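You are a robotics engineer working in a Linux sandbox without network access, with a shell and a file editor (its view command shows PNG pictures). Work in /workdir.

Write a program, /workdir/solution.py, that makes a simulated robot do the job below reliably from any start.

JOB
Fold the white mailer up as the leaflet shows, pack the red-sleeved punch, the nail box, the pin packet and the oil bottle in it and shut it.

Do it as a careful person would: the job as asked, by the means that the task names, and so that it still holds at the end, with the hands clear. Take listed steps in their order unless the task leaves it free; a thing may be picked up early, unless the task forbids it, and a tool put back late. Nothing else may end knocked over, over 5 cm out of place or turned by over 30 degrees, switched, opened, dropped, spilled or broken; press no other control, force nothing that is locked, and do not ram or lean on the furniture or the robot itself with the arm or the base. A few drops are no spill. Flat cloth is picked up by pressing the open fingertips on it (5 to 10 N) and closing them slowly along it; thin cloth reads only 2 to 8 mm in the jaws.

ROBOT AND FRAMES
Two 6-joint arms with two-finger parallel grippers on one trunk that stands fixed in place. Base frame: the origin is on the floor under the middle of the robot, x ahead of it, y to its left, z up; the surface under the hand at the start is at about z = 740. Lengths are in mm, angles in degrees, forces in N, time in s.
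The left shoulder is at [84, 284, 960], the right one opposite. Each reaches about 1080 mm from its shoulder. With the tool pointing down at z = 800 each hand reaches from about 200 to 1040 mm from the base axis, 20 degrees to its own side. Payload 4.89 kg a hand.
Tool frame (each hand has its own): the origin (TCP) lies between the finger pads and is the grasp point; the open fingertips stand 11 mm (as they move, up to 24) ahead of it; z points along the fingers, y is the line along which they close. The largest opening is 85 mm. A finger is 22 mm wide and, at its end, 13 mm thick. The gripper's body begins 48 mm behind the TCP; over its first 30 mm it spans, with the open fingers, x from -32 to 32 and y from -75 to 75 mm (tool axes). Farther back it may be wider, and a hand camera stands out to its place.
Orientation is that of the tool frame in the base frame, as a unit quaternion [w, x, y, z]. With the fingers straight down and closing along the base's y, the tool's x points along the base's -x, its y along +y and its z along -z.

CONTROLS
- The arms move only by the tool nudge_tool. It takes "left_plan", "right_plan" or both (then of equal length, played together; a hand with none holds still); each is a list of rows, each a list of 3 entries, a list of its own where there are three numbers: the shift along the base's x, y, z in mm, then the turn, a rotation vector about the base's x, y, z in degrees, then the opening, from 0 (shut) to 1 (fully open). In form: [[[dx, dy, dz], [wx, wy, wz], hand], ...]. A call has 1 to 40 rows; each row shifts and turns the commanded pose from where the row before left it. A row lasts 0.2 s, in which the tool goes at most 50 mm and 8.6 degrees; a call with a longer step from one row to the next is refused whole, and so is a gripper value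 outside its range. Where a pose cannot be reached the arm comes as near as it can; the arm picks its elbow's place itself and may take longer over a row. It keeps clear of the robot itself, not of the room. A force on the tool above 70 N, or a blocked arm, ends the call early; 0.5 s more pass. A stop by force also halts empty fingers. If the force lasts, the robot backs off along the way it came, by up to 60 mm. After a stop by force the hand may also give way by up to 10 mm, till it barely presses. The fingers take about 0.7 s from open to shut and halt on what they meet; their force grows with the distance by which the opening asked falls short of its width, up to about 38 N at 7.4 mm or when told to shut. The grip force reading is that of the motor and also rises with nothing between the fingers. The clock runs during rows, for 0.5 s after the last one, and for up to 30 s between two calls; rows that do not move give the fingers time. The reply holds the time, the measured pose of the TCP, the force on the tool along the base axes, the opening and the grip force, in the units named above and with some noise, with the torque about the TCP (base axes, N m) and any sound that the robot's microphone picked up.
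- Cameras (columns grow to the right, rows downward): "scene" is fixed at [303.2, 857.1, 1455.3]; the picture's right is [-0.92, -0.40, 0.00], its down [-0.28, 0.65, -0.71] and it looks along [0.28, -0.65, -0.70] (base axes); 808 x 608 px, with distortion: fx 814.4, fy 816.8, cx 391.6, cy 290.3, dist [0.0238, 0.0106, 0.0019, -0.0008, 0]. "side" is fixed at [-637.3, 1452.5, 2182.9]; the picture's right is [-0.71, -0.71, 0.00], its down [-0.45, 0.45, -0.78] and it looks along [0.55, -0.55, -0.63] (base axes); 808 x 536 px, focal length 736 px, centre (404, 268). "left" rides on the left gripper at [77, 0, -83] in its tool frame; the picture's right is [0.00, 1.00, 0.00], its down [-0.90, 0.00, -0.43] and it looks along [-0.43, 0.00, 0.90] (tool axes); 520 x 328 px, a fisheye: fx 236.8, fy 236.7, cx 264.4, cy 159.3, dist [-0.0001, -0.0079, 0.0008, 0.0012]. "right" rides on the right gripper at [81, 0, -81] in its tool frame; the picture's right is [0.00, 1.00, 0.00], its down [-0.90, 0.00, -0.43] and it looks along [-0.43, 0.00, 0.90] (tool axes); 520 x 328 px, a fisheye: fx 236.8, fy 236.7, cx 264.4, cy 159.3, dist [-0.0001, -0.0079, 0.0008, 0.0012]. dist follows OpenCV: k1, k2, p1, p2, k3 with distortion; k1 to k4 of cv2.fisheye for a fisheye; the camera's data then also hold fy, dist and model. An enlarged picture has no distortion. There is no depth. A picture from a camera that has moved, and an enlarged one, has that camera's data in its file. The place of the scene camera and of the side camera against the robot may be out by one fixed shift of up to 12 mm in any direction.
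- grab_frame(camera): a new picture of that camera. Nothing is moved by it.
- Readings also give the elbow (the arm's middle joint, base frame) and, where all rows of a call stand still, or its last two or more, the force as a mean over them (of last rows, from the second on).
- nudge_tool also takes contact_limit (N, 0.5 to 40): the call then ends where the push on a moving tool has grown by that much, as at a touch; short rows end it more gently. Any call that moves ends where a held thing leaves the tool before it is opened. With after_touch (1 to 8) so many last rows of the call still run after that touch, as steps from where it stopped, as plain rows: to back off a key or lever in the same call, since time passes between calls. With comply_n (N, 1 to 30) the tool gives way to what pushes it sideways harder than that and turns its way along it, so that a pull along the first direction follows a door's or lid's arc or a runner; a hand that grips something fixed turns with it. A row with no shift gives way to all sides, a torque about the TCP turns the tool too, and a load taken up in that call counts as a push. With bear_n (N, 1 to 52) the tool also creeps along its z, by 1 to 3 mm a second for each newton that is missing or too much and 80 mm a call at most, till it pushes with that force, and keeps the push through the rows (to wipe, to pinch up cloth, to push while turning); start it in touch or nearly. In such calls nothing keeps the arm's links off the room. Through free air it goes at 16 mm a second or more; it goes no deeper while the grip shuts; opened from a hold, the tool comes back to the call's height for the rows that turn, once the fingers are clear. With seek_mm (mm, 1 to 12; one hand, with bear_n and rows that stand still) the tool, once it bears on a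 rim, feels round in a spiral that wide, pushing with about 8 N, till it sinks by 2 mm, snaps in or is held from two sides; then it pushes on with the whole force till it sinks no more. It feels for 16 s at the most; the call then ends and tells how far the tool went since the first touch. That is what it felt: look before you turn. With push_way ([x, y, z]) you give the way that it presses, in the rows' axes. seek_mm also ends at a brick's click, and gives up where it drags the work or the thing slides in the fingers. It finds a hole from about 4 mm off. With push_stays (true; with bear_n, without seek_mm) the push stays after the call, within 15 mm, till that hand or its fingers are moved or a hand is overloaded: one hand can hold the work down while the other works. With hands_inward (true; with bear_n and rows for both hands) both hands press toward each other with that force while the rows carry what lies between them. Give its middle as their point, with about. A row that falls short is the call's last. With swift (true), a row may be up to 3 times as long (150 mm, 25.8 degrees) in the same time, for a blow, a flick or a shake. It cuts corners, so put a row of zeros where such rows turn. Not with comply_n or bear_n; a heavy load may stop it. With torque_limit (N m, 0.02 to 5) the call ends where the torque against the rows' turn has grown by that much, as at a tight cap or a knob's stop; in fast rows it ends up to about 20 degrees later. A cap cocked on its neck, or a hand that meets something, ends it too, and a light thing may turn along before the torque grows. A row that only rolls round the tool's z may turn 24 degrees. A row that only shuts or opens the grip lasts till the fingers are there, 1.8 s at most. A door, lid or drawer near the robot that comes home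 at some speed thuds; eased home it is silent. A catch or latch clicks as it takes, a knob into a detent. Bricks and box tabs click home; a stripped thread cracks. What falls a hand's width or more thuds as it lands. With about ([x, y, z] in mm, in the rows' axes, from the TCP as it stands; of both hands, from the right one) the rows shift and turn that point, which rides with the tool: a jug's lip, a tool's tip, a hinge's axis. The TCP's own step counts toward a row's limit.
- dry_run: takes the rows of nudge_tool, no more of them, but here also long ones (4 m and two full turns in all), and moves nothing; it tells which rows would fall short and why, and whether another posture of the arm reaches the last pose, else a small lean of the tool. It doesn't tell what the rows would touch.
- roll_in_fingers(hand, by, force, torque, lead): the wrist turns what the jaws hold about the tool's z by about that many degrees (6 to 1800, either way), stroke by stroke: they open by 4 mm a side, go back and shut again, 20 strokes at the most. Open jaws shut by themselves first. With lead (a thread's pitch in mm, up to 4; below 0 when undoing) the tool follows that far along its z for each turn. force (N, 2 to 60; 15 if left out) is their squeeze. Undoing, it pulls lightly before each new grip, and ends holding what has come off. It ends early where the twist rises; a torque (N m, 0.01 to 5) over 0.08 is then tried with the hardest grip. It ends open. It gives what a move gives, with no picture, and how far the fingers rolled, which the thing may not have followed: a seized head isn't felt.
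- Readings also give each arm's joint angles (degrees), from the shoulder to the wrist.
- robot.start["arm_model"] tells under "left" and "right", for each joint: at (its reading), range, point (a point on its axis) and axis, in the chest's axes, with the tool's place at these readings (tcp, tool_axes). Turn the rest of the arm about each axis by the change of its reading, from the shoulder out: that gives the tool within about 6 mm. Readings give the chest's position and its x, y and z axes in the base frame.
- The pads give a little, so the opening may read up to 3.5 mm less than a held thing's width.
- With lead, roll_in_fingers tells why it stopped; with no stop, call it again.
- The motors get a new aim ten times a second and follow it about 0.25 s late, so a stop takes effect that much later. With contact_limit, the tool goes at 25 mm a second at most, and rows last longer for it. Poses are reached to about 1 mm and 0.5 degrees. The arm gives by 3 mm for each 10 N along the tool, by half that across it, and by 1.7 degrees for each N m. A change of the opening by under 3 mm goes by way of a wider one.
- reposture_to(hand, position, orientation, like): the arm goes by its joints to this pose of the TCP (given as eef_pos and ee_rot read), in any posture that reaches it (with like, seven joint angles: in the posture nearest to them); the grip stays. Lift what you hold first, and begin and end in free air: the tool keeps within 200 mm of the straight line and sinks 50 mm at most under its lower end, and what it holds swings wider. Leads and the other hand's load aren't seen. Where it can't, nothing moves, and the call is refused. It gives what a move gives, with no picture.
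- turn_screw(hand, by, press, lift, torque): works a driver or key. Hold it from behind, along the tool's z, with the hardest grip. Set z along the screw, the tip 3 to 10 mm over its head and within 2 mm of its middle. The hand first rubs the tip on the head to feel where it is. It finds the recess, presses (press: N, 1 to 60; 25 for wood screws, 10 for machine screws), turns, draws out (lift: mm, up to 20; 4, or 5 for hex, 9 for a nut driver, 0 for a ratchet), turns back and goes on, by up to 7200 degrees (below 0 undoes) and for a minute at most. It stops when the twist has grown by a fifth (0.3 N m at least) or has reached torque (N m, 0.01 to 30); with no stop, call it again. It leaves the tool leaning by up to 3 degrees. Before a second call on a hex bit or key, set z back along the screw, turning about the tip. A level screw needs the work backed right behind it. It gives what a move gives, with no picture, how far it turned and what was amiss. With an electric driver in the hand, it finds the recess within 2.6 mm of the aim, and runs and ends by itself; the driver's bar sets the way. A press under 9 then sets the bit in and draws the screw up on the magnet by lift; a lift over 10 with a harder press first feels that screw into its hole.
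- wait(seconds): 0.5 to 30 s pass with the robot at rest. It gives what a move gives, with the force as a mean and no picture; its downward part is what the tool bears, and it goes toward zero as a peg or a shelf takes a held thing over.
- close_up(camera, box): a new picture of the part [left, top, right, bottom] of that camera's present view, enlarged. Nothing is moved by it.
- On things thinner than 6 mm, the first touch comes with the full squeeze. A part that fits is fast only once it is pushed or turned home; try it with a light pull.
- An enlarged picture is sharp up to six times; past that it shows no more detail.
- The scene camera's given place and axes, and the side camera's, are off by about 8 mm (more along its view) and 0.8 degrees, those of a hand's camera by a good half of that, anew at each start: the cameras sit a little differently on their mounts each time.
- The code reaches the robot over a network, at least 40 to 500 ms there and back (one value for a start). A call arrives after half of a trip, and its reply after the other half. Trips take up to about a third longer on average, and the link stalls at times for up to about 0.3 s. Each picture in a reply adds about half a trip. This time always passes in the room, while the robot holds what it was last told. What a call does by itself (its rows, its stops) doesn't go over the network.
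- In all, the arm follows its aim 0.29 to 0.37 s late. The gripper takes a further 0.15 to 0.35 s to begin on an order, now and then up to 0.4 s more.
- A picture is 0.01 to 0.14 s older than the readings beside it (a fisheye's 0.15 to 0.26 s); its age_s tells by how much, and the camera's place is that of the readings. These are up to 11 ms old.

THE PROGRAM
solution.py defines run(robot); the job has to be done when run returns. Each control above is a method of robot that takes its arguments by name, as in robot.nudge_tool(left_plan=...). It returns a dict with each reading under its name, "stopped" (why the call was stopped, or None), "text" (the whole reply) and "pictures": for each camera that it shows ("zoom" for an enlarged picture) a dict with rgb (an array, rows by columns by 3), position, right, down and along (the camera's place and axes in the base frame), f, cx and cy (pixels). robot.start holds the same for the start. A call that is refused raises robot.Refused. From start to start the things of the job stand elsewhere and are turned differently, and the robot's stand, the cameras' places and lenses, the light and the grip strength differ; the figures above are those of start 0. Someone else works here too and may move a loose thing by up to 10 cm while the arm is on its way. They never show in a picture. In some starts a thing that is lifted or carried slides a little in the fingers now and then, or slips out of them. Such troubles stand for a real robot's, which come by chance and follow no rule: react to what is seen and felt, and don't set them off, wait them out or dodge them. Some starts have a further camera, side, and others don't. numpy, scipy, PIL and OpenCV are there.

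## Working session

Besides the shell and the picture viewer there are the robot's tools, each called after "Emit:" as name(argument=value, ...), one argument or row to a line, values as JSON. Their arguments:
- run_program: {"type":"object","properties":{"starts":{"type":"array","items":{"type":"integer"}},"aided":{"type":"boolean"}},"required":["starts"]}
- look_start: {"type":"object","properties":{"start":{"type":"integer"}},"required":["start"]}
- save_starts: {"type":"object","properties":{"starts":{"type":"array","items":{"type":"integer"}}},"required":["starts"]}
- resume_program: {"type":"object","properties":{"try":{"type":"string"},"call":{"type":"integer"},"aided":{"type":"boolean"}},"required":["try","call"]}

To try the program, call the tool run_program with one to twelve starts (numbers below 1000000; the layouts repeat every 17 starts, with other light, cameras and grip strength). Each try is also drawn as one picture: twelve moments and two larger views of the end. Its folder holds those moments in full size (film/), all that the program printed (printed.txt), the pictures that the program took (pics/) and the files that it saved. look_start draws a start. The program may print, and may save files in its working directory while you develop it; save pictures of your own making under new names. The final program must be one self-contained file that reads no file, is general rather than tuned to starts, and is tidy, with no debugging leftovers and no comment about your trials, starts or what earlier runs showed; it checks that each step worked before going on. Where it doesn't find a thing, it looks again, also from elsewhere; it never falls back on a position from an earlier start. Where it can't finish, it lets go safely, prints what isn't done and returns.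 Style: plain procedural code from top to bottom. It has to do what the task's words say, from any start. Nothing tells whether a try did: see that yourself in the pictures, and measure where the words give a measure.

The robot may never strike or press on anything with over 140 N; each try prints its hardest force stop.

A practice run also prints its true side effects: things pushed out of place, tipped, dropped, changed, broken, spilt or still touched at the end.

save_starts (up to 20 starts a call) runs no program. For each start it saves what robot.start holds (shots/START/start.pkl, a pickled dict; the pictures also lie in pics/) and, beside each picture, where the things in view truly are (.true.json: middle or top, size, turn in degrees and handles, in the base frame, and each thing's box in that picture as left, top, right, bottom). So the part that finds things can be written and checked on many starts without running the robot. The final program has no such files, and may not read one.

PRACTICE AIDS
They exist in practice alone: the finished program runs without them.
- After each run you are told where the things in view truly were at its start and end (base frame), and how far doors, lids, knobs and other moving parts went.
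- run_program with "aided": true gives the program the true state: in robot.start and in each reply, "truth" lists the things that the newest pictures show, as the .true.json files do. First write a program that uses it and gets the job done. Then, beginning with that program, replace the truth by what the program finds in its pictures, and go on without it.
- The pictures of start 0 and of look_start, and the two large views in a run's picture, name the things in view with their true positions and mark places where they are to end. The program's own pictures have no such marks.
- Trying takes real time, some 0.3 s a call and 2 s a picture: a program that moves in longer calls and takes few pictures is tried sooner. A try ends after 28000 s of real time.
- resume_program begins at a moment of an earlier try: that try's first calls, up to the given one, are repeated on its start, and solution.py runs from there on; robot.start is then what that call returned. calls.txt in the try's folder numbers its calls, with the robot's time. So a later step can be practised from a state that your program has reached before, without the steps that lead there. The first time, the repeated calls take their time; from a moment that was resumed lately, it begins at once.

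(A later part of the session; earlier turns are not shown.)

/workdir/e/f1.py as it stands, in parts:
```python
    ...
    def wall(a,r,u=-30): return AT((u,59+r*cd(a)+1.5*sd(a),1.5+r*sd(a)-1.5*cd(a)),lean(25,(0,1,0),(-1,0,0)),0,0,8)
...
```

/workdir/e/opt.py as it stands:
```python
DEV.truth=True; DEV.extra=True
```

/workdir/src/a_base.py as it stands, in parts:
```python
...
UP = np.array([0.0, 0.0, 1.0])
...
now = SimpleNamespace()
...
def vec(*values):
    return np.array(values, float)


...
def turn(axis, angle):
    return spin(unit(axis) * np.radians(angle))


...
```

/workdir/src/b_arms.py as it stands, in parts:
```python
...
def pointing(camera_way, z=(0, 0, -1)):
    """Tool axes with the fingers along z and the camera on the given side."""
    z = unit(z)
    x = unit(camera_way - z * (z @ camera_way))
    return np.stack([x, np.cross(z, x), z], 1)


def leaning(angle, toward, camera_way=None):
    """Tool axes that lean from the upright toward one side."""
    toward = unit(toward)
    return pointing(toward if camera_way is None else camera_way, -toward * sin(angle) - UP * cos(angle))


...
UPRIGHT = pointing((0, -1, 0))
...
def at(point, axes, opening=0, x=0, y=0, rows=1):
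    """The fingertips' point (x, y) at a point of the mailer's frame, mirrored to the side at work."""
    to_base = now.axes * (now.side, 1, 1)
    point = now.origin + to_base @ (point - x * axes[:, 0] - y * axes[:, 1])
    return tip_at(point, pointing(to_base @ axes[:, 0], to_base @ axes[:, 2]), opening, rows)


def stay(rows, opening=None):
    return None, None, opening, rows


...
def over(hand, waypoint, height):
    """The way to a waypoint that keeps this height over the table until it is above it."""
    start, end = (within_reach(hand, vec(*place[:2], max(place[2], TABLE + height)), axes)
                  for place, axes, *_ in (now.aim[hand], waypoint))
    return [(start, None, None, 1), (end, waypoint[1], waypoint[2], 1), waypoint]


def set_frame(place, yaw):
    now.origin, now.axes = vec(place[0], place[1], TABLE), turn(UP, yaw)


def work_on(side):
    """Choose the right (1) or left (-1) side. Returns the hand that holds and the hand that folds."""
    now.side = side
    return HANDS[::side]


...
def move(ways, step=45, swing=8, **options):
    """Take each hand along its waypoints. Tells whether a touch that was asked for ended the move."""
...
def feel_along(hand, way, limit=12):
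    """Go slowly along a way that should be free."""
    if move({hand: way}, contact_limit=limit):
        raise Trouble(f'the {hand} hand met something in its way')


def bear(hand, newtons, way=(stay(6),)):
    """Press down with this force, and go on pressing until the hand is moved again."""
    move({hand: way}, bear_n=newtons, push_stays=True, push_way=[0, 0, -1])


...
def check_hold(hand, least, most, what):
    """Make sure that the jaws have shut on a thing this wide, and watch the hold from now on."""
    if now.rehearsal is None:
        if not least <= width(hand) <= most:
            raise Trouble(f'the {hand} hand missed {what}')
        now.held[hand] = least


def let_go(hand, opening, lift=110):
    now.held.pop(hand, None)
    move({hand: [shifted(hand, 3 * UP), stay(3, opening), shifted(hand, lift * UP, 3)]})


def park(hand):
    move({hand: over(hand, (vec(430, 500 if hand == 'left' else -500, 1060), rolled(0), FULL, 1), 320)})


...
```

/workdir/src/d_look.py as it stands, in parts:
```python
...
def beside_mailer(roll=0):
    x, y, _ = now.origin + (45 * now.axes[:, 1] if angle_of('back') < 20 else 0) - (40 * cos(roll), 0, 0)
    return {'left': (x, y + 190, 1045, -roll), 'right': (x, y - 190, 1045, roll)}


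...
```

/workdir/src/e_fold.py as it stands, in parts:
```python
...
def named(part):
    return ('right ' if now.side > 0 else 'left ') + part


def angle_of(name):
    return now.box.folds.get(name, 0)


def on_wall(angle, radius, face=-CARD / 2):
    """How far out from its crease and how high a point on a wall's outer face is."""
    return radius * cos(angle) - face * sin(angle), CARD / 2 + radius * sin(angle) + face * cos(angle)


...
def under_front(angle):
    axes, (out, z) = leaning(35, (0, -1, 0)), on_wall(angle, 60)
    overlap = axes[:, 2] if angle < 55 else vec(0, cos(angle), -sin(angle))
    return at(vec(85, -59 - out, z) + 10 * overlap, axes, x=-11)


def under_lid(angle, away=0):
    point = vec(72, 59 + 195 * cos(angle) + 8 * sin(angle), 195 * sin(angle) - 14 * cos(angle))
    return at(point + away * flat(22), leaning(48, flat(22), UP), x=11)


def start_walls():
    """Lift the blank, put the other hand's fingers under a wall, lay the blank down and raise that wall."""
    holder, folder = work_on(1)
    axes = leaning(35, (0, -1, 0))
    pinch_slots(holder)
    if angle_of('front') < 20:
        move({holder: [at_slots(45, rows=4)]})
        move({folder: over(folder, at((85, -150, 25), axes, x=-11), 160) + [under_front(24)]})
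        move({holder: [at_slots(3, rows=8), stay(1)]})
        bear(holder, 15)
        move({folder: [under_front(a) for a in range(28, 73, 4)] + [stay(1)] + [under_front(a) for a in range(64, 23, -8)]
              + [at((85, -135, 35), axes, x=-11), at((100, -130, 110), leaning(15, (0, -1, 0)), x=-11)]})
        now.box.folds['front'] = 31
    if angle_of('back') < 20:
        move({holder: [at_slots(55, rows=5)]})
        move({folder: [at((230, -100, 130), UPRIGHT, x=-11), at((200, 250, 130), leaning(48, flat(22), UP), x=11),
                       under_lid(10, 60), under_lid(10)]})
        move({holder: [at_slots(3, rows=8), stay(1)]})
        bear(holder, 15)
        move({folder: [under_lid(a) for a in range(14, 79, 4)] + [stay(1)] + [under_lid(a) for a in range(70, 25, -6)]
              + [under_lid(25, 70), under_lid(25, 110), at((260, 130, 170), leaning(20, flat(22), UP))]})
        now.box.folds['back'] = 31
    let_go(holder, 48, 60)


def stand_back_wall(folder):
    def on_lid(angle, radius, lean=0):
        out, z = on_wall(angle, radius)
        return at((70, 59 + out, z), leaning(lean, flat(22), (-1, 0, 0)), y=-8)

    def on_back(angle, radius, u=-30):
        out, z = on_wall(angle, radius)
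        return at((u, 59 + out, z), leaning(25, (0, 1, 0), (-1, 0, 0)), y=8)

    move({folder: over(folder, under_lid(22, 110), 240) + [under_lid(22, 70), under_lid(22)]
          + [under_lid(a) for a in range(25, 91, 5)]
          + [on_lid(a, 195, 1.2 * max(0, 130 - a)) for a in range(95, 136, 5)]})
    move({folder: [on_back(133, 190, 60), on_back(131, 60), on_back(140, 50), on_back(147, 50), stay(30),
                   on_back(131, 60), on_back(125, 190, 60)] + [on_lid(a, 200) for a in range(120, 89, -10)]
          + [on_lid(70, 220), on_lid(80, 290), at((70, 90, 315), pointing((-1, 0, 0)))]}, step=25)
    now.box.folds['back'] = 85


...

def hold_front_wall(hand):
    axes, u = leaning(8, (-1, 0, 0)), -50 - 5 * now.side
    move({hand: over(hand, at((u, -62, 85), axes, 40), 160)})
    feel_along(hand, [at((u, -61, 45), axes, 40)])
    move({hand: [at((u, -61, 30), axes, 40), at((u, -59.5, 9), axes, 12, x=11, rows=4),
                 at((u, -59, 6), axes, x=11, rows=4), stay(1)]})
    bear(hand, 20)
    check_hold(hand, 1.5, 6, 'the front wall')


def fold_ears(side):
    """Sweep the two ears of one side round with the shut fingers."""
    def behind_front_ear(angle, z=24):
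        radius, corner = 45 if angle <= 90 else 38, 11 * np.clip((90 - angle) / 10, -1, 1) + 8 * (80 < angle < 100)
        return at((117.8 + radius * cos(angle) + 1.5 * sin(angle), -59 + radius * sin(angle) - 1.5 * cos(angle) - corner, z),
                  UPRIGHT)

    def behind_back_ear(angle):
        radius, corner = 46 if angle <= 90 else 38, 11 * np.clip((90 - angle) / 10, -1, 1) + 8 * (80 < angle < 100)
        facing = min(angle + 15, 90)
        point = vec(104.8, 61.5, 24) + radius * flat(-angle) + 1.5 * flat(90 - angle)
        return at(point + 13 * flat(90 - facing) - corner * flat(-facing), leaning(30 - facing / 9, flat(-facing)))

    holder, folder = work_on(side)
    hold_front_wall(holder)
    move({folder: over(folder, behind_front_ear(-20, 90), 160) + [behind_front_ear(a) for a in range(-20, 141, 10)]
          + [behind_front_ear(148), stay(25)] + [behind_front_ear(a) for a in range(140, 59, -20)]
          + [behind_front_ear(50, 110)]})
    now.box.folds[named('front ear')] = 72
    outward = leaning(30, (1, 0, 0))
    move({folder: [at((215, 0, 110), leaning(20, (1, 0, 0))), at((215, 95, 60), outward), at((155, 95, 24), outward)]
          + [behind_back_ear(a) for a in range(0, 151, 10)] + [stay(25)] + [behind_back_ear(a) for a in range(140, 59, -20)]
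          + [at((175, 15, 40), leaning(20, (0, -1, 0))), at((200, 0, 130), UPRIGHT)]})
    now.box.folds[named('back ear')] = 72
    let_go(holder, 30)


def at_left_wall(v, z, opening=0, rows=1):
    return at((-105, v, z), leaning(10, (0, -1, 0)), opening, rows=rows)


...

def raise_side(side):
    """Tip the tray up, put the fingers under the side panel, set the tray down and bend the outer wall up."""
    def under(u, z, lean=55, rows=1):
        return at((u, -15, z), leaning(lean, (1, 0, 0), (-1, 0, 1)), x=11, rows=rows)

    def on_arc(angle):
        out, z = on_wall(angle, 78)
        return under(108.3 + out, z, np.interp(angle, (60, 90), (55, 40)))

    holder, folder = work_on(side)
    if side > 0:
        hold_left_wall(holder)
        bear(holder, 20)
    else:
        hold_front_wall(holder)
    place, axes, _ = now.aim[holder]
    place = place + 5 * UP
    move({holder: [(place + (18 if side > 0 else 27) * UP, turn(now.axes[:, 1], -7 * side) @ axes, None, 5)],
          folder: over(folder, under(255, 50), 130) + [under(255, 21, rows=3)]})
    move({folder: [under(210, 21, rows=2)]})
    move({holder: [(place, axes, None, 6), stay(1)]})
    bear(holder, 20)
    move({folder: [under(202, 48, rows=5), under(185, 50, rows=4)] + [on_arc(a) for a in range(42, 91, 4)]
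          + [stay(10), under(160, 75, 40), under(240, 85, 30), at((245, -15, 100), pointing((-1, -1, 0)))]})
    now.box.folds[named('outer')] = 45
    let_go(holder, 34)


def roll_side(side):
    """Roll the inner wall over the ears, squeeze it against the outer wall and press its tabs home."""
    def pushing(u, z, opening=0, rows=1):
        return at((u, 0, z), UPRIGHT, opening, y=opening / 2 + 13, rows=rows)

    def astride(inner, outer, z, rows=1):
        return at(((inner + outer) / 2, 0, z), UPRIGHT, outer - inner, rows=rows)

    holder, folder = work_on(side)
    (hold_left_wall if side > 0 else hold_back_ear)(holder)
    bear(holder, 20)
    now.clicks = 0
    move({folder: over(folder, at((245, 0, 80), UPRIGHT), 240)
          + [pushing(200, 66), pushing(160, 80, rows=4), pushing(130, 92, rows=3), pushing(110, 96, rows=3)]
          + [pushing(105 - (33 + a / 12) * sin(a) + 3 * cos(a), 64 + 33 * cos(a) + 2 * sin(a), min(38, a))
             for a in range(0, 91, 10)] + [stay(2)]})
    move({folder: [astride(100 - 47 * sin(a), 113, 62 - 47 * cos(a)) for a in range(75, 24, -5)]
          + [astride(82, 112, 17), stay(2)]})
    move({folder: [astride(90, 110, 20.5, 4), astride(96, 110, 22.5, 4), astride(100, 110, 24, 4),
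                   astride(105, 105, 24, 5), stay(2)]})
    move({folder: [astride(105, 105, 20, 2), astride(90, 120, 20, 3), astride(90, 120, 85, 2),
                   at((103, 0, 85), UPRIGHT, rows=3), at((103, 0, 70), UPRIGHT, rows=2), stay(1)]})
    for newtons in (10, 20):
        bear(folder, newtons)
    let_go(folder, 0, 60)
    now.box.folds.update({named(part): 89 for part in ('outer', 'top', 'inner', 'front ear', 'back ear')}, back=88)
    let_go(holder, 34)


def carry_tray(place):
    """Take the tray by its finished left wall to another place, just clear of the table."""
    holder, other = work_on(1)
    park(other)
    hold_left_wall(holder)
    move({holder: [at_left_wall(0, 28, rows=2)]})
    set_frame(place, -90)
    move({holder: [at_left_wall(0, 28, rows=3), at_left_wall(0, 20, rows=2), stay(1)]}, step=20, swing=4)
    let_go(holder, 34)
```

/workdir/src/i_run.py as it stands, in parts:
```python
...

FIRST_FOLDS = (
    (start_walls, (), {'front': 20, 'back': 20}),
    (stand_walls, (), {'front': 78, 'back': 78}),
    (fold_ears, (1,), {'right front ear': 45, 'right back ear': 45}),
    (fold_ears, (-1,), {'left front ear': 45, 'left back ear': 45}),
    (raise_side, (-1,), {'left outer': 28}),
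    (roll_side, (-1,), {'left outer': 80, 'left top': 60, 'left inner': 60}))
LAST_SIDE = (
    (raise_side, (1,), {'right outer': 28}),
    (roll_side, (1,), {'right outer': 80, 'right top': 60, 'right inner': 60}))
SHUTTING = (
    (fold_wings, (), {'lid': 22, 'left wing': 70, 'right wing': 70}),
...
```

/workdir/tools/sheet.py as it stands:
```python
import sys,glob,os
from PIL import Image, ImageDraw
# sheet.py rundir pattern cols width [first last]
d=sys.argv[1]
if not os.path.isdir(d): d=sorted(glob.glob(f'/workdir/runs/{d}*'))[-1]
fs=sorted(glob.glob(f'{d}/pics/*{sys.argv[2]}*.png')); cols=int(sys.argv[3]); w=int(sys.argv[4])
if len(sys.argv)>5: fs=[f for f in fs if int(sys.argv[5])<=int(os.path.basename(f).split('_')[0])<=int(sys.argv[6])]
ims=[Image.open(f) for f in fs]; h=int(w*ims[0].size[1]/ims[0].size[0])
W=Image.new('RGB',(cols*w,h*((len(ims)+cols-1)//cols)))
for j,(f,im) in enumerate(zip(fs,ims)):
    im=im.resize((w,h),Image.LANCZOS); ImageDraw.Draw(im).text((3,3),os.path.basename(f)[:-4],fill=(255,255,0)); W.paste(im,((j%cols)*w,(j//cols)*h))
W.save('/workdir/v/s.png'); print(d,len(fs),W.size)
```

```bash
cd /workdir; sed -n '/^12[5-9] /,/^158 /p' runs/050_start3/trace.txt | sed 's/<work_through:[0-9]*//; s/<run:[0-9]*//' | cut -c1-210; grep -n "lift\|under\|down\|^[0-9]* 66\|^[0-9]* 90" runs/034_start13/log.txt | head; python3 tools/sheet.py 050 zoom 3 420
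```

```text
125 hold_front_wall:803<fold_ears:825 |l -189,-15,294 w85.2 F-0,-0,0 |R 44,-62,87 w40.4 F0,-0,0 M0,0,1 y-90 t0 fr84 ba79 lfe-5 rfe68 rbe69
126 feel_along:256<hold_front_wall:804<fold_ears:825 |l -189,-15,294 w85.2 F1,-1,-0 |R 45,-61,45 w40.0 F0,-0,0 M0,0,1 y-90 t0 fr84 ba79 lfe-5 rfe68 rbe69
127 hold_front_wall:805<fold_ears:825 |l -189,-15,294 w85.2 F-0,1,0 |R 33,-59,8 w3.0 F1,0,6 M-0,-1,1 y-90 t0 fr90 ba79 lfe-5 rfe68 rbe69
128 bear:262<hold_front_wall:807<fold_ears:825 |l -189,-16,294 w85.2 F0,0,-1 |R 33,-59,8 w3.0 F3,-6,22 M0,0,1 y-90 t0 fr90 ba79 lfe-5 rfe68 rbe69
129 fold_ears:826 |L -86,-27,22 w0.0 F-0,0,-1 |r 34,-59,8 w3.2 F2,-1,20 M0,1,2 y-91 t0 fr90 ba79 lfe149 lbe-6 rfe68 rbe69
130 fold_ears:826 |L -147,-37,108 w0.0 F-0,-1,0 |r 34,-58,8 w3.2 F1,-3,21 M0,1,2 y-90 t0 fr90 ba79 lfe70 lbe-6 rfe68 rbe69
131 fold_ears:831 |L -89,24,24 w0.0 F-0,-0,0 |r 34,-58,8 w3.2 F2,-2,20 M0,1,1 y-90 t0 fr90 ba82 lfe79 lbe133 rfe68 rbe69
132 fold_ears:831 |L -199,-0,129 w0.0 F-1,-0,-1 |r 34,-58,8 w3.2 F2,-2,21 M0,1,2 y-90 t0 fr90 ba78 lfe74 lbe69 rfe68 rbe69
133 let_go:282<fold_ears:835 |l -199,0,128 w0.0 F0,0,-1 |R 33,-60,108 w30.0 F-1,-0,-1 M-1,3,1 y-90 t0 fr84 lfe74 lbe69 rfe68 rbe69
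134 go_to:621<look:630 |L -188,-41,293 w84.9 F-0,-0,0 |R 191,-40,294 w85.0 F0,-1,0 M-1,3,1 y-90 t0 lfe74 lbe69 rfe68 rbe69
137 go_to:621<look:630 |L -193,-14,294 w84.9 F0,1,-0 |R 192,-13,293 w85.0 F-0,-0,0 M-1,3,1 y-90 t0 lfe74 lbe69 rfe68 rbe69
141 hold_front_wall:803<raise_side:875 |l -192,-17,294 w84.9 F-0,1,-0 |R 47,-62,85 w40.2 F-0,-0,1 M0,0,1 y-90 t0 fr84 ba78 lfe74 rfe68 rbe69
142 feel_along:256<hold_front_wall:804<raise_side:875 |l -192,-17,294 w84.9 F0,-0,-0 |R 45,-62,45 w40.2 F1,1,0 M0,0,1 y-90 t0 fr84 ba78 lfe74 rfe68 rbe69
143 hold_front_wall:805<raise_side:875 |l -192,-17,294 w84.9 F-1,-0,0 |R 33,-60,8 w2.7 F-0,1,-0 M1,-0,2 y-90 t0 fr90 ba77 lfe74 lbe69 rfe68 rbe69
144 bear:262<hold_front_wall:807<raise_side:875 |l -192,-18,294 w84.9 F0,-0,1 |R 33,-60,8 w2.7 F3,-4,19 M1,-0,2 y-90 t0 fr90 ba77 lfe74 lbe69 rfe68 rbe69
145 raise_side:878 |L -260,-15,10 w0.0 F-0,-0,-1 |R 32,-59,31 w2.7 F0,1,0 M-3,-1,22 y-90 t9 fr83 ba77 lfe74 rfe69 rbe69 ro4
146 raise_side:880 |L -215,-14,11 w0.0 F-3,-0,0 |r 31,-59,31 w2.7 F2,0,-0 M-2,-1,22 y-90 t9 fr83 ba77 lfe74 lbe69 rfe69 rbe69 ro4
147 raise_side:881 |l -215,-15,11 w0.0 F-0,-0,-1 |R 32,-59,8 w2.7 F0,-0,4 M-1,0,1 y-90 t0 fr90 ba77 lfe74 lbe69 lo10 lt6 li6 rfe69 rbe69
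148 bear:262<raise_side:882 |l -215,-16,12 w0.0 F0,-0,-1 |R 32,-59,7 w2.7 F1,-4,19 M-1,0,2 y-90 t0 fr90 ba77 lfe74 lbe69 lo11 lt6 li6 rfe69 rbe69
149 raise_side:883 |L -247,-14,89 w0.0 F0,-0,-0 |r 32,-59,7 w2.7 F0,-2,19 M-1,1,2 y-90 t0 fr90 ba77 lfe76 lt59 rfe69 rbe69
150 raise_side:883 |L -244,-15,100 w0.0 F-0,0,0 |r 32,-59,7 w2.7 F1,-2,19 M-1,1,2 y-90 t0 fr90 ba77 lfe76 lt59 rfe69 rbe69
151 let_go:282<raise_side:886 |l -244,-15,100 w0.0 F-0,0,-0 |R 33,-58,112 w34.0 F-0,1,-0 M-2,2,1 y-90 t0 fr84 lfe76 lbe69 lt59 rfe69 rbe69
152 go_to:621<look:630 |L -190,-40,295 w85.3 F0,0,1 |R 189,-41,292 w84.9 F-0,0,-0 M-2,2,1 y-90 t0 lfe76 lbe69 lt59 rfe69 rbe69
155 go_to:621<look:630 |L -190,-14,294 w85.3 F-0,0,-0 |R 190,-13,292 w84.9 F1,-1,0 M-2,2,1 y-90 t0 lfe76 lbe69 lt59 rfe69 rbe69
159 hold_front_wall:803<raise_side:875 |l -188,-16,294 w85.3 F-1,0,1 |R 46,-63,84 w39.7 F0,0,-0 M0,0,1 y-90 t0 fr84 ba76 lfe76 rfe69 rbe69
160 feel_along:256<hold_front_wall:804<raise_side:875 |l -188,-16,294 w85.3 F0,0,-1 |R 46,-61,45 w39.7 F1,-0,1 M0,0,1 y-90 t0 fr84 ba76 lfe76 rfe69 rbe69
161 hold_front_wall:805<raise_side:875 |l -188,-16,294 w85.3 F-0,0,-1 |R 32,-58,9 w2.8 F0,-0,3 M0,0,1 y-90 t0 fr90 ba76 lfe76 lbe69 rfe69 rbe69
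162 bear:262<hold_front_wall:807<raise_side:875 |l -188,-16,295 w85.3 F-0,-1,-1 |R 32,-58,9 w2.8 F2,-5,21 M0,0,1 y-90 t0 fr90 ba76 lfe76 lbe69 rfe69 rbe69
163 raise_side:878 |L -261,-17,11 w0.0 F1,0,1 |R 31,-60,33 w2.8 F0,-1,0 M-4,-1,23 y-90 t9 fr83 ba76 lfe76 lt59 rfe69 rbe69 ro4
164 raise_side:880 |L -216,-16,10 w0.0 F1,0,0 |r 30,-60,33 w2.8 F-0,0,1 M-4,-1,23 y-90 t9 fr83 ba76 lfe76 lbe69 lt59 rfe69 rbe69 ro4
165 raise_side:881 |l -216,-16,11 w0.0 F1,-1,0 |R 32,-58,9 w2.8 F-0,0,6 M0,1,1 y-90 t0 fr90 ba76 lfe76 lbe69 lt59 rfe69 rbe69
166 bear:262<raise_side:882 |l -216,-16,11 w0.0 F0,0,0 |R 32,-58,9 w2.8 F2,-6,20 M0,1,1 y-90 t0 fr90 ba76 lfe76 lbe69 lt59 rfe69 rbe69
167 raise_side:883 |L -247,-16,90 w0.0 F-0,-0,1 |r 32,-57,9 w2.8 F-1,-3,18 M0,1,2 y-90 t0 fr90 ba76 lfe76 lt64 rfe69 rbe69
168 raise_side:883 |L -244,-15,99 w0.0 F1,-0,0 |r 32,-57,9 w2.8 F0,-4,18 M0,1,2 y-90 t0 fr90 ba76 lfe76 lt64 rfe69 rbe69
169 let_go:282<raise_side:886 |l -244,-15,99 w0.0 F-0,0,0 |R 35,-59,111 w33.8 F-0,-0,-1 M-1,3,1 y-90 t0 fr84 lfe76 lbe69 lt64 rfe69 rbe69
170 go_to:621<look:630 |L -190,-40,294 w85.0 F-0,0,0 |R 189,-41,292 w85.3 F0,0,0 M-1,3,1 y-90 t0 lfe76 lbe69 lt64 rfe69 rbe69
173 go_to:621<look:630 |L -190,-16,293 w85.0 F-0,1,0 |R 190,-16,294 w85.3 F-0,-0,0 M-1,3,1 y-90 t0 lfe76 lbe69 lt64 rfe69 rbe69
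177 hold_front_wall:803<raise_side:875 |l -189,-19,293 w85.0 F0,-0,-1 |R 44,-61,82 w40.5 F-0,0,1 M0,0,1 y-90 t0 fr84 ba76 lfe76 rfe69 rbe69
178 feel_along:256<hold_front_wall:804<raise_side:875 |l -189,-19,293 w85.0 F0,1,-0 |R 44,-60,43 w40.5 F-1,-1,-0 M0,0,1 y-90 t0 fr84 ba76 lfe76 rfe69 rbe69
179 hold_front_wall:805<raise_side:875 |l -189,-19,293 w85.0 F1,1,1 |R 34,-61,9 w2.9 F1,-1,5 M1,-1,1 y-90 t0 fr90 ba76 lfe76 lbe69 rfe69 rbe69
180 bear:262<hold_front_wall:807<raise_side:875 |l -189,-19,294 w85.0 F1,-0,0 |R 34,-61,9 w2.9 F3,-5,19 M1,-1,1 y-90 t0 fr90 ba76 lfe76 lbe69 rfe69 rbe69
181 raise_side:878 |L -261,-15,13 w0.0 F-0,0,-0 |R 33,-61,32 w2.9 F0,0,1 M-3,-1,23 y-90 t9 fr84 ba76 lfe76 lt64 rfe69 rbe69 ro4
182 raise_side:880 |L -215,-16,12 w0.0 F-0,1,-0 |r 32,-61,32 w2.9 F-0,0,-0 M-3,-1,23 y-90 t9 fr84 ba76 lfe76 lbe69 lt64 rfe69 rbe69 ro4
183 raise_side:881 |l -216,-16,12 w0.0 F-0,-0,-0 |R 33,-59,10 w2.9 F-2,-0,6 M-1,-1,1 y-90 t0 fr90 ba76 lfe76 lbe69 lt64 rfe69 rbe69
184 bear:262<raise_side:882 |l -216,-16,12 w0.0 F-0,-1,0 |R 33,-59,10 w2.9 F0,-3,20 M-1,0,1 y-90 t0 fr90 ba76 lfe76 lbe69 lt63 rfe69 rbe69
185 raise_side:883 |L -247,-15,91 w0.0 F1,0,-1 |r 33,-59,10 w2.9 F-0,-3,19 M-1,0,2 y-90 t0 fr90 ba76 lfe76 lo3 lt59 rfe69 rbe69
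186 raise_side:883 |L -245,-16,100 w0.0 F1,1,-0 |r 33,-59,10 w2.9 F-1,-3,18 M-1,0,2 y-90 t0 fr90 ba76 lfe76 lo3 lt59 rfe69 rbe69
187 let_go:282<raise_side:886 |l -244,-14,100 w0.0 F0,-0,-0 |R 35,-59,112 w34.0 F-0,0,-1 M-1,1,1 y-90 t0 fr84 lfe76 lbe69 lo3 lt59 rfe69 rbe69
188 go_to:621<look:630 |L -190,-40,292 w85.4 F0,-0,0 |R 191,-43,292 w85.2 F1,0,0 M-1,1,1 y-90 t0 lfe76 lbe69 lt59 rfe69 rbe69
191 go_to:621<look:630 |L -189,-13,293 w85.4 F-0,-1,1 |R 190,-15,292 w85.2 F-0,-0,-0 M-1,1,1 y-90 t0 lfe76 lbe69 lt59 rfe69 rbe69
196 withdraw:296 |L -191,-13,404 w85.4 F0,0,1 |r 191,-16,292 w85.2 F-0,-1,0 M0,0,1 y-90 t0 fr84 rfe69 rbe69
197 withdraw:296 |l -191,-13,404 w85.4 F-0,0,-0 |R 190,-16,402 w85.2 F-1,-0,0 M0,0,1 y-90 t0 lfe76 lbe69 lt59 rfe69 rbe69
1:1 lift r tip 30,-61,34 w2.6 F -0.3,0.3,0.0 oF -1,0,0 low=0.1 lwt=-0.5 liw=0.5 lfe=75.7 lbe=64.2? bw=79.9 M -3,-1,23 -90 9
2:2 under l tip -215,-18,15 w0.1 F -4.4,0.8,0.3 oF 3,-1,0 low=0.9 lwt=-0.4 liw=0.5 lfe=75.7 lbe=64.3 bw=79.9 M -2,-1,22 -90 9
3:4 down r tip 31,-61,8 w2.6 F 2.8,-2.4,19.3 oF -1,1,-1 low=11.9 lwt=6.4 liw=5.6 lfe=75.7 lbe=64.3 bw=79.3 M -0,-1,2 -90 0
4:5 66 l tip -144,-16,60 w0.1 F -0.5,0.6,-0.2 oF 2,-3,20 low=67.1 lwt=5.8 liw=2.1 lfe=87.8 lbe=82.0 bw=79.3? M 0,0,2 -90 0
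5:6 90 l tip -117,-15,68 w0.1 F -0.3,-0.1,0.4 oF 2,-2,21 low=89.8 lwt=5.5 liw=2.1 lfe=89.6 lbe=89.5 bw=79.3? M 0,0,2 -90 0
9:12 90 l tip -122,-1,106 w0.1 F -0.5,0.9,0.5 oF 2,-5,20 low=85.6 lwt=6.0 liw=3.1 lfe=89.6? lbe=80.1? bw=88.3? M 0,0,2 -91 0
/workdir/runs/050_start3 10 (1260, 1264)
```

View /workdir/v/s.png

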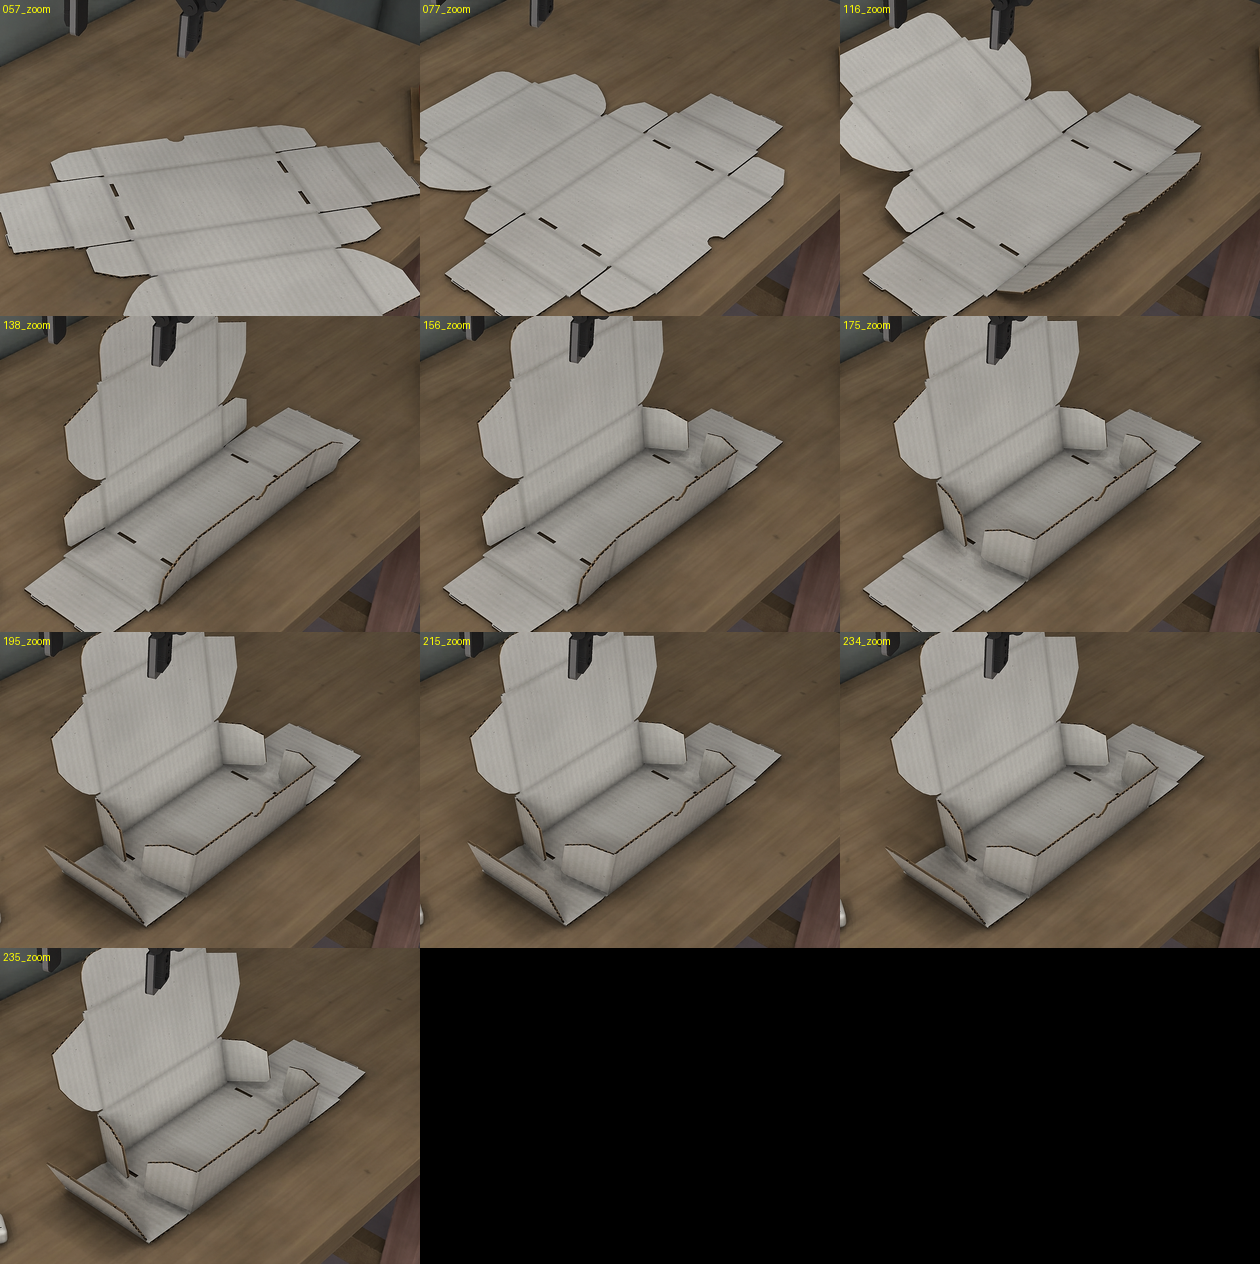

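```bash
cd /workdir; python3 - <<'EOF'
s=open('src/e_fold.py').read()
s=s.replace("[under_lid(a) for a in range(14, 79, 4)] + [stay(1)]","[under_lid(a) for a in range(14, 83, 4)] + [stay(3)]")
s=s.replace("[under_front(a) for a in range(28, 73, 4)] + [stay(1)]","[under_front(a) for a in range(28, 73, 4)] + [stay(2)]")
s=s.replace('''    move({folder: over(folder, under_lid(22, 110), 240) + [under_lid(22, 70), under_lid(22)]
          + [under_lid(a) for a in range(25, 91, 5)]''','''    low = min(25, angle_of('back') - 5)
    move({folder: over(folder, under_lid(low, 110), 200) + [under_lid(low, 70), under_lid(low)]
          + [under_lid(a) for a in range(25, 91, 5)]''')
s=s.replace("< 79:","< 70:").replace("< 20:","< 15:")
a=s.index("def hold_front_wall"); b=s.index("def fold_ears")
s=s[:a]+'''def at_front_wall(z, opening=0, out=0, rows=1):
    """The fingers astride the front wall, which leans out by this angle."""
    lean = turn((1, 0, 0), out)
    return at(vec(-50, -59, 0) + lean @ (0, 0, z), lean @ leaning(8, (-1, 0, 0)), opening, x=11, rows=rows)


def hold_front_wall(hand, out):
    move({hand: over(hand, at_front_wall(80, 40, 4), 160)})
    feel_along(hand, [at_front_wall(45, 40, 4)])
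    move({hand: [at_front_wall(30, 40, 4), at_front_wall(10, 14, out, 4), at_front_wall(7, 0, out, 4), stay(1)]})
    bear(hand, 20)
    check_hold(hand, 1.5, 6, 'the front wall')


'''+s[b:]
s=s.replace("    hold_front_wall(holder)\n    move({folder: over(folder, behind_front","    hold_front_wall(holder, 0)\n    move({folder: over(folder, behind_front")
a=s.index("def at_left_wall"); b=s.index("def roll_side")
s=s[:a]+'''def raise_side(side):
    """Tip the tray up, put the fingers under the side panel, set the tray down and bend the outer wall up.

    The front wall is held leaning out: that lifts its ear, which would else jam against the rising wall.
    """
    def under(u, z, lean=55, rows=1):
        return at((u, -15, z), leaning(lean, (1, 0, 0), (-1, 0, 1)), x=11, rows=rows)

    def on_arc(angle):
        out, z = on_wall(angle, 78)
        return under(108.3 + out, z, np.interp(angle, (60, 90), (55, 40)))

    holder, folder = work_on(side)
    hold_front_wall(holder, 10)
    place, axes, _ = now.aim[holder]
    place = place + 5 * UP
    move({holder: [(place + 24 * UP, turn(now.axes[:, 1], -7 * side) @ axes, None, 5)],
          folder: over(folder, under(255, 50), 130) + [under(255, 22, rows=3)]})
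    move({folder: [under(210, 22, rows=2)]})
    move({holder: [(place, axes, None, 6), stay(1)]})
    bear(holder, 20)
    move({folder: [under(202, 48, rows=5), under(185, 50, rows=4)] + [on_arc(a) for a in range(42, 87, 4)]
          + [stay(5), under(160, 75, 40), under(240, 85, 30), at((245, -15, 110), pointing((-1, -1, 0)))]})
    now.box.folds[named('outer')] = 43
    let_go(holder, 34)


def hold_left_wall(hand):
    def at_wall(v, z, opening=0, rows=1):
        return at((-105, v, z), leaning(10, (0, -1, 0)), opening, rows=rows)

    move({hand: over(hand, at_wall(-15, 85, 34), 160)})
    feel_along(hand, [at_wall(-8, 50, 34)])
    move({hand: [at_wall(0, 20, 34, 2), at_wall(0, 20, rows=4), stay(2)]})
    check_hold(hand, 7, 13, 'the left wall')
    bear(hand, 20)


def hold_back_ear(hand):
    """Grip the far side's back ear and tip it down, which draws the back wall upright."""
    def at_ear(u, v, z, lean, opening=0, rows=1):
        return at((u, v, z), leaning(lean, (0, -1, 0)), opening, rows=rows)

    move({hand: over(hand, at_ear(-112, 15, 90, 10, 36), 160)})
    feel_along(hand, [at_ear(-112, 30, 30, 8, 36)])
    move({hand: [at_ear(-105.5, 30, 27, 8, rows=6), stay(3)]})
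    check_hold(hand, 1.5, 6, 'the back ear')
    move({hand: [at_ear(-105.5, 25, 20, 18, rows=4)]})
    bear(hand, 14)


'''+s[b:]
s=s.replace('''    (hold_left_wall if side > 0 else hold_back_ear)(holder)
    bear(holder, 20)
''','''    (hold_left_wall if side > 0 else hold_back_ear)(holder)
''')
s=s.replace('''over(folder, at((245, 0, 80), UPRIGHT), 240)
          + [pushing(200, 66), pushing''','''over(folder, pushing(240, 50), 200)
          + [pushing(205, 50), pushing(190, 66, rows=2), pushing''')
a=s.index("def carry_tray")
s=s[:a]+'''def carry_tray(place):
    """Take the tray by its front wall to another place, just clear of the table."""
    holder, other = work_on(1)
    park(other)
    hold_front_wall(holder, 5)
    move({holder: [at_front_wall(19, 0, 8, 3)]})
    set_frame(place, -90)
    move({holder: [at_front_wall(19, 0, 8, 3), at_front_wall(7, 0, 5, 3), stay(1)]}, step=15, swing=3)
    let_go(holder, 34)


'''
open('src/e_fold.py','w').write(s)
s=open('src/i_run.py').read()
a=s.index("FIRST_FOLDS = ("); b=s.index("SHUTTING = (")
s=s[:a]+'''FIRST_FOLDS = (
    (start_walls, (), {'front': 15, 'back': 15}),
    (stand_walls, (), {'front': 70, 'back': 70}),
    (fold_ears, (1,), {'right front ear': 45, 'right back ear': 45}),
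    (fold_ears, (-1,), {'left front ear': 45, 'left back ear': 45}),
    (raise_side, (-1,), {'left outer': 25, 'left top': -20}))
LAST_FOLDS = (
    (raise_side, (1,), {'right outer': 25, 'right top': -20}),
    (roll_side, (-1,), {'left outer': 80, 'left top': 60, 'left inner': 60}),
    (roll_side, (1,), {'right outer': 80, 'right top': 60, 'right inner': 60}))
'''+s[b:]
s=s.replace('LAST_SIDE','LAST_FOLDS')
open('src/i_run.py','w').write(s)
s=open('src/d_look.py').read()
s=s.replace("angle_of('back') < 20","angle_of('back') < 15")
open('src/d_look.py','w').write(s)
EOF
./mk2 src/dev.py e/opt.py; python3 tools/mock2.py -k 13 12 | cut -c1-200
```

```text
1597 solution.py
13 [570, 90] [550, 170] [590, 30] pin->[775, 300] oil->[760, 405] l+1@[678, -26] l+1@[570, 90] The mailer is folded, packed and shut. | 203 calls 736s cpu 11 rollerr 0
     feel_along<pick<shift_thing left room -7 ball 2 [905. 270. 840.]
     pick<shift_thing<g left room -7 ball 2 [905. 270. 841.]
     carry_thing<shift_thing<g left room -7 ball 2 [905. 270. 851.]
12 [540, -40] [540, 0] [590, 0] oil->[655, 210] nai->[490, 360] r+1@[706, -139] l+1@[540, -40] The mailer is folded, packed and shut. | 204 calls 738s cpu 13 rollerr 0
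```

Emit:
run_program(
  starts=[12],
  aided=true,
)

```text
start 12: the program ran to its end; ended at 667 s after 264 calls; force stops 2, the hardest at 78 N; side effects: none; picture: runs/051_start12/film.png
truly, at the start (base frame, mm): white mailer middle [706.0, -139.0, 741.0], turned 145.0 degrees; red-sleeved punch middle [604.0, -452.0, 762.0], turned -14.0 degrees; white mailer inside top [704.0, -142.0, 743.0], turned 145.0 degrees; nail box middle [468.0, 220.0, 751.0], turned 148.0 degrees; pin packet middle [640.0, 320.0, 749.0], turned -161.0 degrees; oil bottle middle [572.0, 220.0, 749.0], turned -25.0 degrees; leaflet middle [883.0, 281.0, 873.0], turned -90.0 degrees; white mailer right lid wing middle [506.0, -216.0, 741.0], turned to 0.0 degrees (shut 90.0, open 0.0); white mailer right back ear middle [548.0, -136.0, 741.0], turned to 0.0 degrees (shut 90.0, open 0.0); white mailer lid middle [604.0, -284.0, 741.0], turned to -0.0 degrees (shut 90.0, open 0.0); white mailer tuck flap middle [556.0, -353.0, 741.0], turned to -0.0 degrees (shut 90.0, open 0.0); white mailer back wall middle [655.0, -212.0, 741.0], turned to -0.0 degrees (shut 90.0, open 0.0); white mailer right outer wall middle [592.0, -59.0, 741.0], turned to -0.0 degrees (shut 90.0, open 0.0); white mailer right wall top middle [565.0, -40.0, 741.0], turned to 0.0 degrees (shut 90.0, open 0.0); white mailer right inner wall middle [537.0, -21.0, 741.0], turned to 0.0 degrees (shut 90.0, open 0.0); white mailer left lid wing middle [702.0, -354.0, 741.0], turned to 0.0 degrees (shut 90.0, open 0.0)
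truly, at the end (base frame, mm): white mailer middle [549.0, -13.0, 741.0], turned -95.0 degrees; red-sleeved punch middle [604.0, -452.0, 762.0], turned -14.0 degrees; white mailer inside top [553.0, -13.0, 743.0], turned -95.0 degrees; nail box middle [458.0, 343.0, 751.0], turned -150.0 degrees; pin packet middle [640.0, 320.0, 749.0], turned -161.0 degrees; oil bottle middle [654.0, 201.0, 749.0], turned -90.0 degrees; white mailer tuck flap middle [636.0, -21.0, 942.0], turned to -0.3 degrees (shut 90.0, open 0.0); white mailer right lid wing middle [613.0, -139.0, 860.0], turned to -0.0 degrees (shut 90.0, open 0.0); white mailer left lid wing middle [636.0, 99.0, 860.0], turned to -0.4 degrees (shut 90.0, open 0.0); white mailer left inner wall middle [561.0, 111.0, 807.0], turned to 62.5 degrees (shut 90.0, open 0.0); white mailer lid middle [625.0, -20.0, 859.0], turned to 1.2 degrees (shut 90.0, open 0.0); white mailer right inner wall middle [531.0, -205.0, 791.0], turned to 1.1 degrees (shut 90.0, open 0.0); white mailer left wall top middle [563.0, 137.0, 789.0], turned to 41.6 degrees (shut 90.0, open 0.0); white mailer right wall top middle [533.0, -176.0, 774.0], turned to 1.0 degrees (shut 90.0, open 0.0); white mailer right back ear middle [576.0, -125.0, 774.0], turned to 80.4 degrees (shut 90.0, open 0.0); white mailer left front ear middle [524.0, 97.0, 773.0], turned to 86.4 degrees (shut 90.0, open 0.0)
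truly, parts that move: white mailer right lid wing turns from 90 (shut) to 0 (open) degrees: 0 at the start, 0 to 0 on the way, 0 at the end; white mailer right back ear turns from 90 (shut) to 0 (open) degrees: 0 at the start, 0 to 0 on the way, 0 at the end; white mailer lid turns from 90 (shut) to 0 (open) degrees: -0 at the start, -0 to -0 on the way, -0 at the end; white mailer tuck flap turns from 90 (shut) to 0 (open) degrees: -0 at the start, -0 to -0 on the way, -0 at the end; white mailer back wall turns from 90 (shut) to 0 (open) degrees: -0 at the start, -0 to -0 on the way, 0 at the end; white mailer right outer wall turns from 90 (shut) to 0 (open) degrees: -0 at the start, -0 to -0 on the way, 0 at the end; white mailer right wall top turns from 90 (shut) to 0 (open) degrees: 0 at the start, 0 to 0 on the way, -0 at the end; white mailer right inner wall turns from 90 (shut) to 0 (open) degrees: 0 at the start, 0 to 0 on the way, -0 at the end
Carrying the mailer: the right hand missed the slots
roll_side: stopped in row 7 (left hand): the force on the tool passed its limit at 74 N (the readings are from after the stop); the commanded pose is now the measured one
roll_side: stopped in row 8 (left hand): the force on the tool passed its limit at 78 N (the readings are from after the stop); the commanded pose is now the measured one
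Stopped because not folded far enough: left outer, left top. Not done: folding the mailer, packing the punch, packing the nail box, packing the pin packet, packing the oil bottle, shutting the lid.
```

```bash
cd /workdir; ./lg 051 260 | grep -v "^Stopped"
```

```text
051_start12 11:11
12 19s calibrate at 706,-139 145.1 err 0.4,0.1,3.5 0.1  [1.01 2.8] [1.00 0.4]
18 26s things punch 573,-442 m2.2 h32 err -5.1,1.9 2 | nail box 469,219 m2.1 h22 err -1.7,0.5 0 | pin packet 640,318 m3.2 h18 err 0.8,1.6 -179 | oil bottle 564,224 m2.6 h18 err 0.9,0.1 -1
18 26s place 540,-40
18 26s place 540,0
18 26s place 590,0
18 26s shift oil bottle 655,210 90
20 34s   spot oil bottle 564,225 m2.5 h18 err 0.8,1.4 0
27 48s shift nail box 460,345 30
29 54s   spot nail box 470,218 m1.3 h22 err -2.8,0.8 0
44 76s look at 706,-139 145.0 err 0.1,-0.1,0.6 0.0  [1.01 0.6]
49 94s    * bear:262<pinch_slots:719<move_blank:1350 row 18 (right hand): the held thing left the tool; the commanded pose
50 96s PRINT Carrying the mailer: the right hand missed the slots
60 111s look at 702,-135 144.9 err 1.2,0.1,0.5 -0.1  [1.00 0.6]
75 156s look at 539,-40 -89.9 err 0.8,-0.8,0.5 0.1  [1.00 0.6]
84 172s calibrate at 540,-39 -89.9 err 0.4,-0.4,3.4 0.1  [1.00 0.4]
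106 238s look at 542,-35 -89.7 err -0.7,-0.2,0.9 0.3 fr=32/30 ba=29/28 [1.00 0.7]
124 305s look at 545,-35 -89.0 err -0.6,-0.0,0.3 0.0 fr=88/85 ba=83/82 lfe=1/-8 rfe=-0/-8 [0.93 0.7]
140 358s look at 547,-35 -88.8 err -1.4,-0.9,0.5 0.2 rfe=72/77 rbe=72/67 [0.96 0.7]
156 412s look at 550,-37 -88.7 err -0.5,-0.6,0.8 0.3 lfe=72/69 lbe=78/68 [0.96 0.7]
160 427s    * bear:262<hold_front_wall:812<raise_side:856 row 3 (right hand): the held thing left the tool; the commanded pose 
174 460s look at 553,-37 -88.4 err 1.9,-0.3,0.8 -0.4 lfe=69/86 lbe=70/80 lo=39/40 lt=3/1 [0.93 0.7]
189 488s look at 537,-0 -90.0 err -0.9,-1.2,0.5 0.0  [0.97 0.7]
206 530s look at 539,0 -89.7 err -1.3,-0.1,0.7 0.3 rfe=77/87 rbe=68/80 ro=38/38 rt=3/1 [0.94 0.7]
226 584s look at 543,-7 -90.9 err -0.2,-1.3,0.9 0.1 lbe=89/80 lo=51/50 lt=49/41 li=85/62 ro=31/38 [0.90 0.7]
233 607s    * roll_side:909<work_through:1400<run:1466 row 7 (left hand): the force on the tool passed its limit at 74 N (th
233 607s PRINT roll_side: stopped in row 7 (left hand): the force on the tool passed its limit at 74 N (the readings are from after the stop); the commanded pose is now the measured one
243 622s look at 548,-8 -93.7 err -1.5,0.2,0.7 0.3 ba=82/92 lbe=80/88 lo=47/51 lt=42/42 li=63/62 [0.91 0.7]
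250 646s    * roll_side:909<work_through:1400<run:1466 row 8 (left hand): the force on the tool passed its limit at 78 N (th
250 646s PRINT roll_side: stopped in row 8 (left hand): the force on the tool passed its limit at 78 N (the readings are from after the stop); the commanded pose is now the measured one
253 650s    * withdraw:294 row 1 (right hand): the force on the tool changed by as much as was a
261 660s look at 549,-12 -95.7 err -0.5,-0.4,0.7 -0.7 ba=84/92 lo=48/49 lt=47/42 li=59/62 [0.87 0.7]
264 667s PRINT Stopped because not folded far enough: left outer, left top. Not done: folding the mailer, packing the punch, packing the nail box, packing the pin packet, packing the oil bottle, shutting the lid.
Carrying the mailer: the right hand missed the slots
roll_side: stopped in row 7 (left hand): the force on the tool passed its limit at 74 N (the readings are from after the stop); the commanded pose is now the measured one
roll_side: stopped in row 8 (left hand): the force on the tool passed its limit at 78 N (the readings are from after the stop); the commanded pose is now the measured one
```

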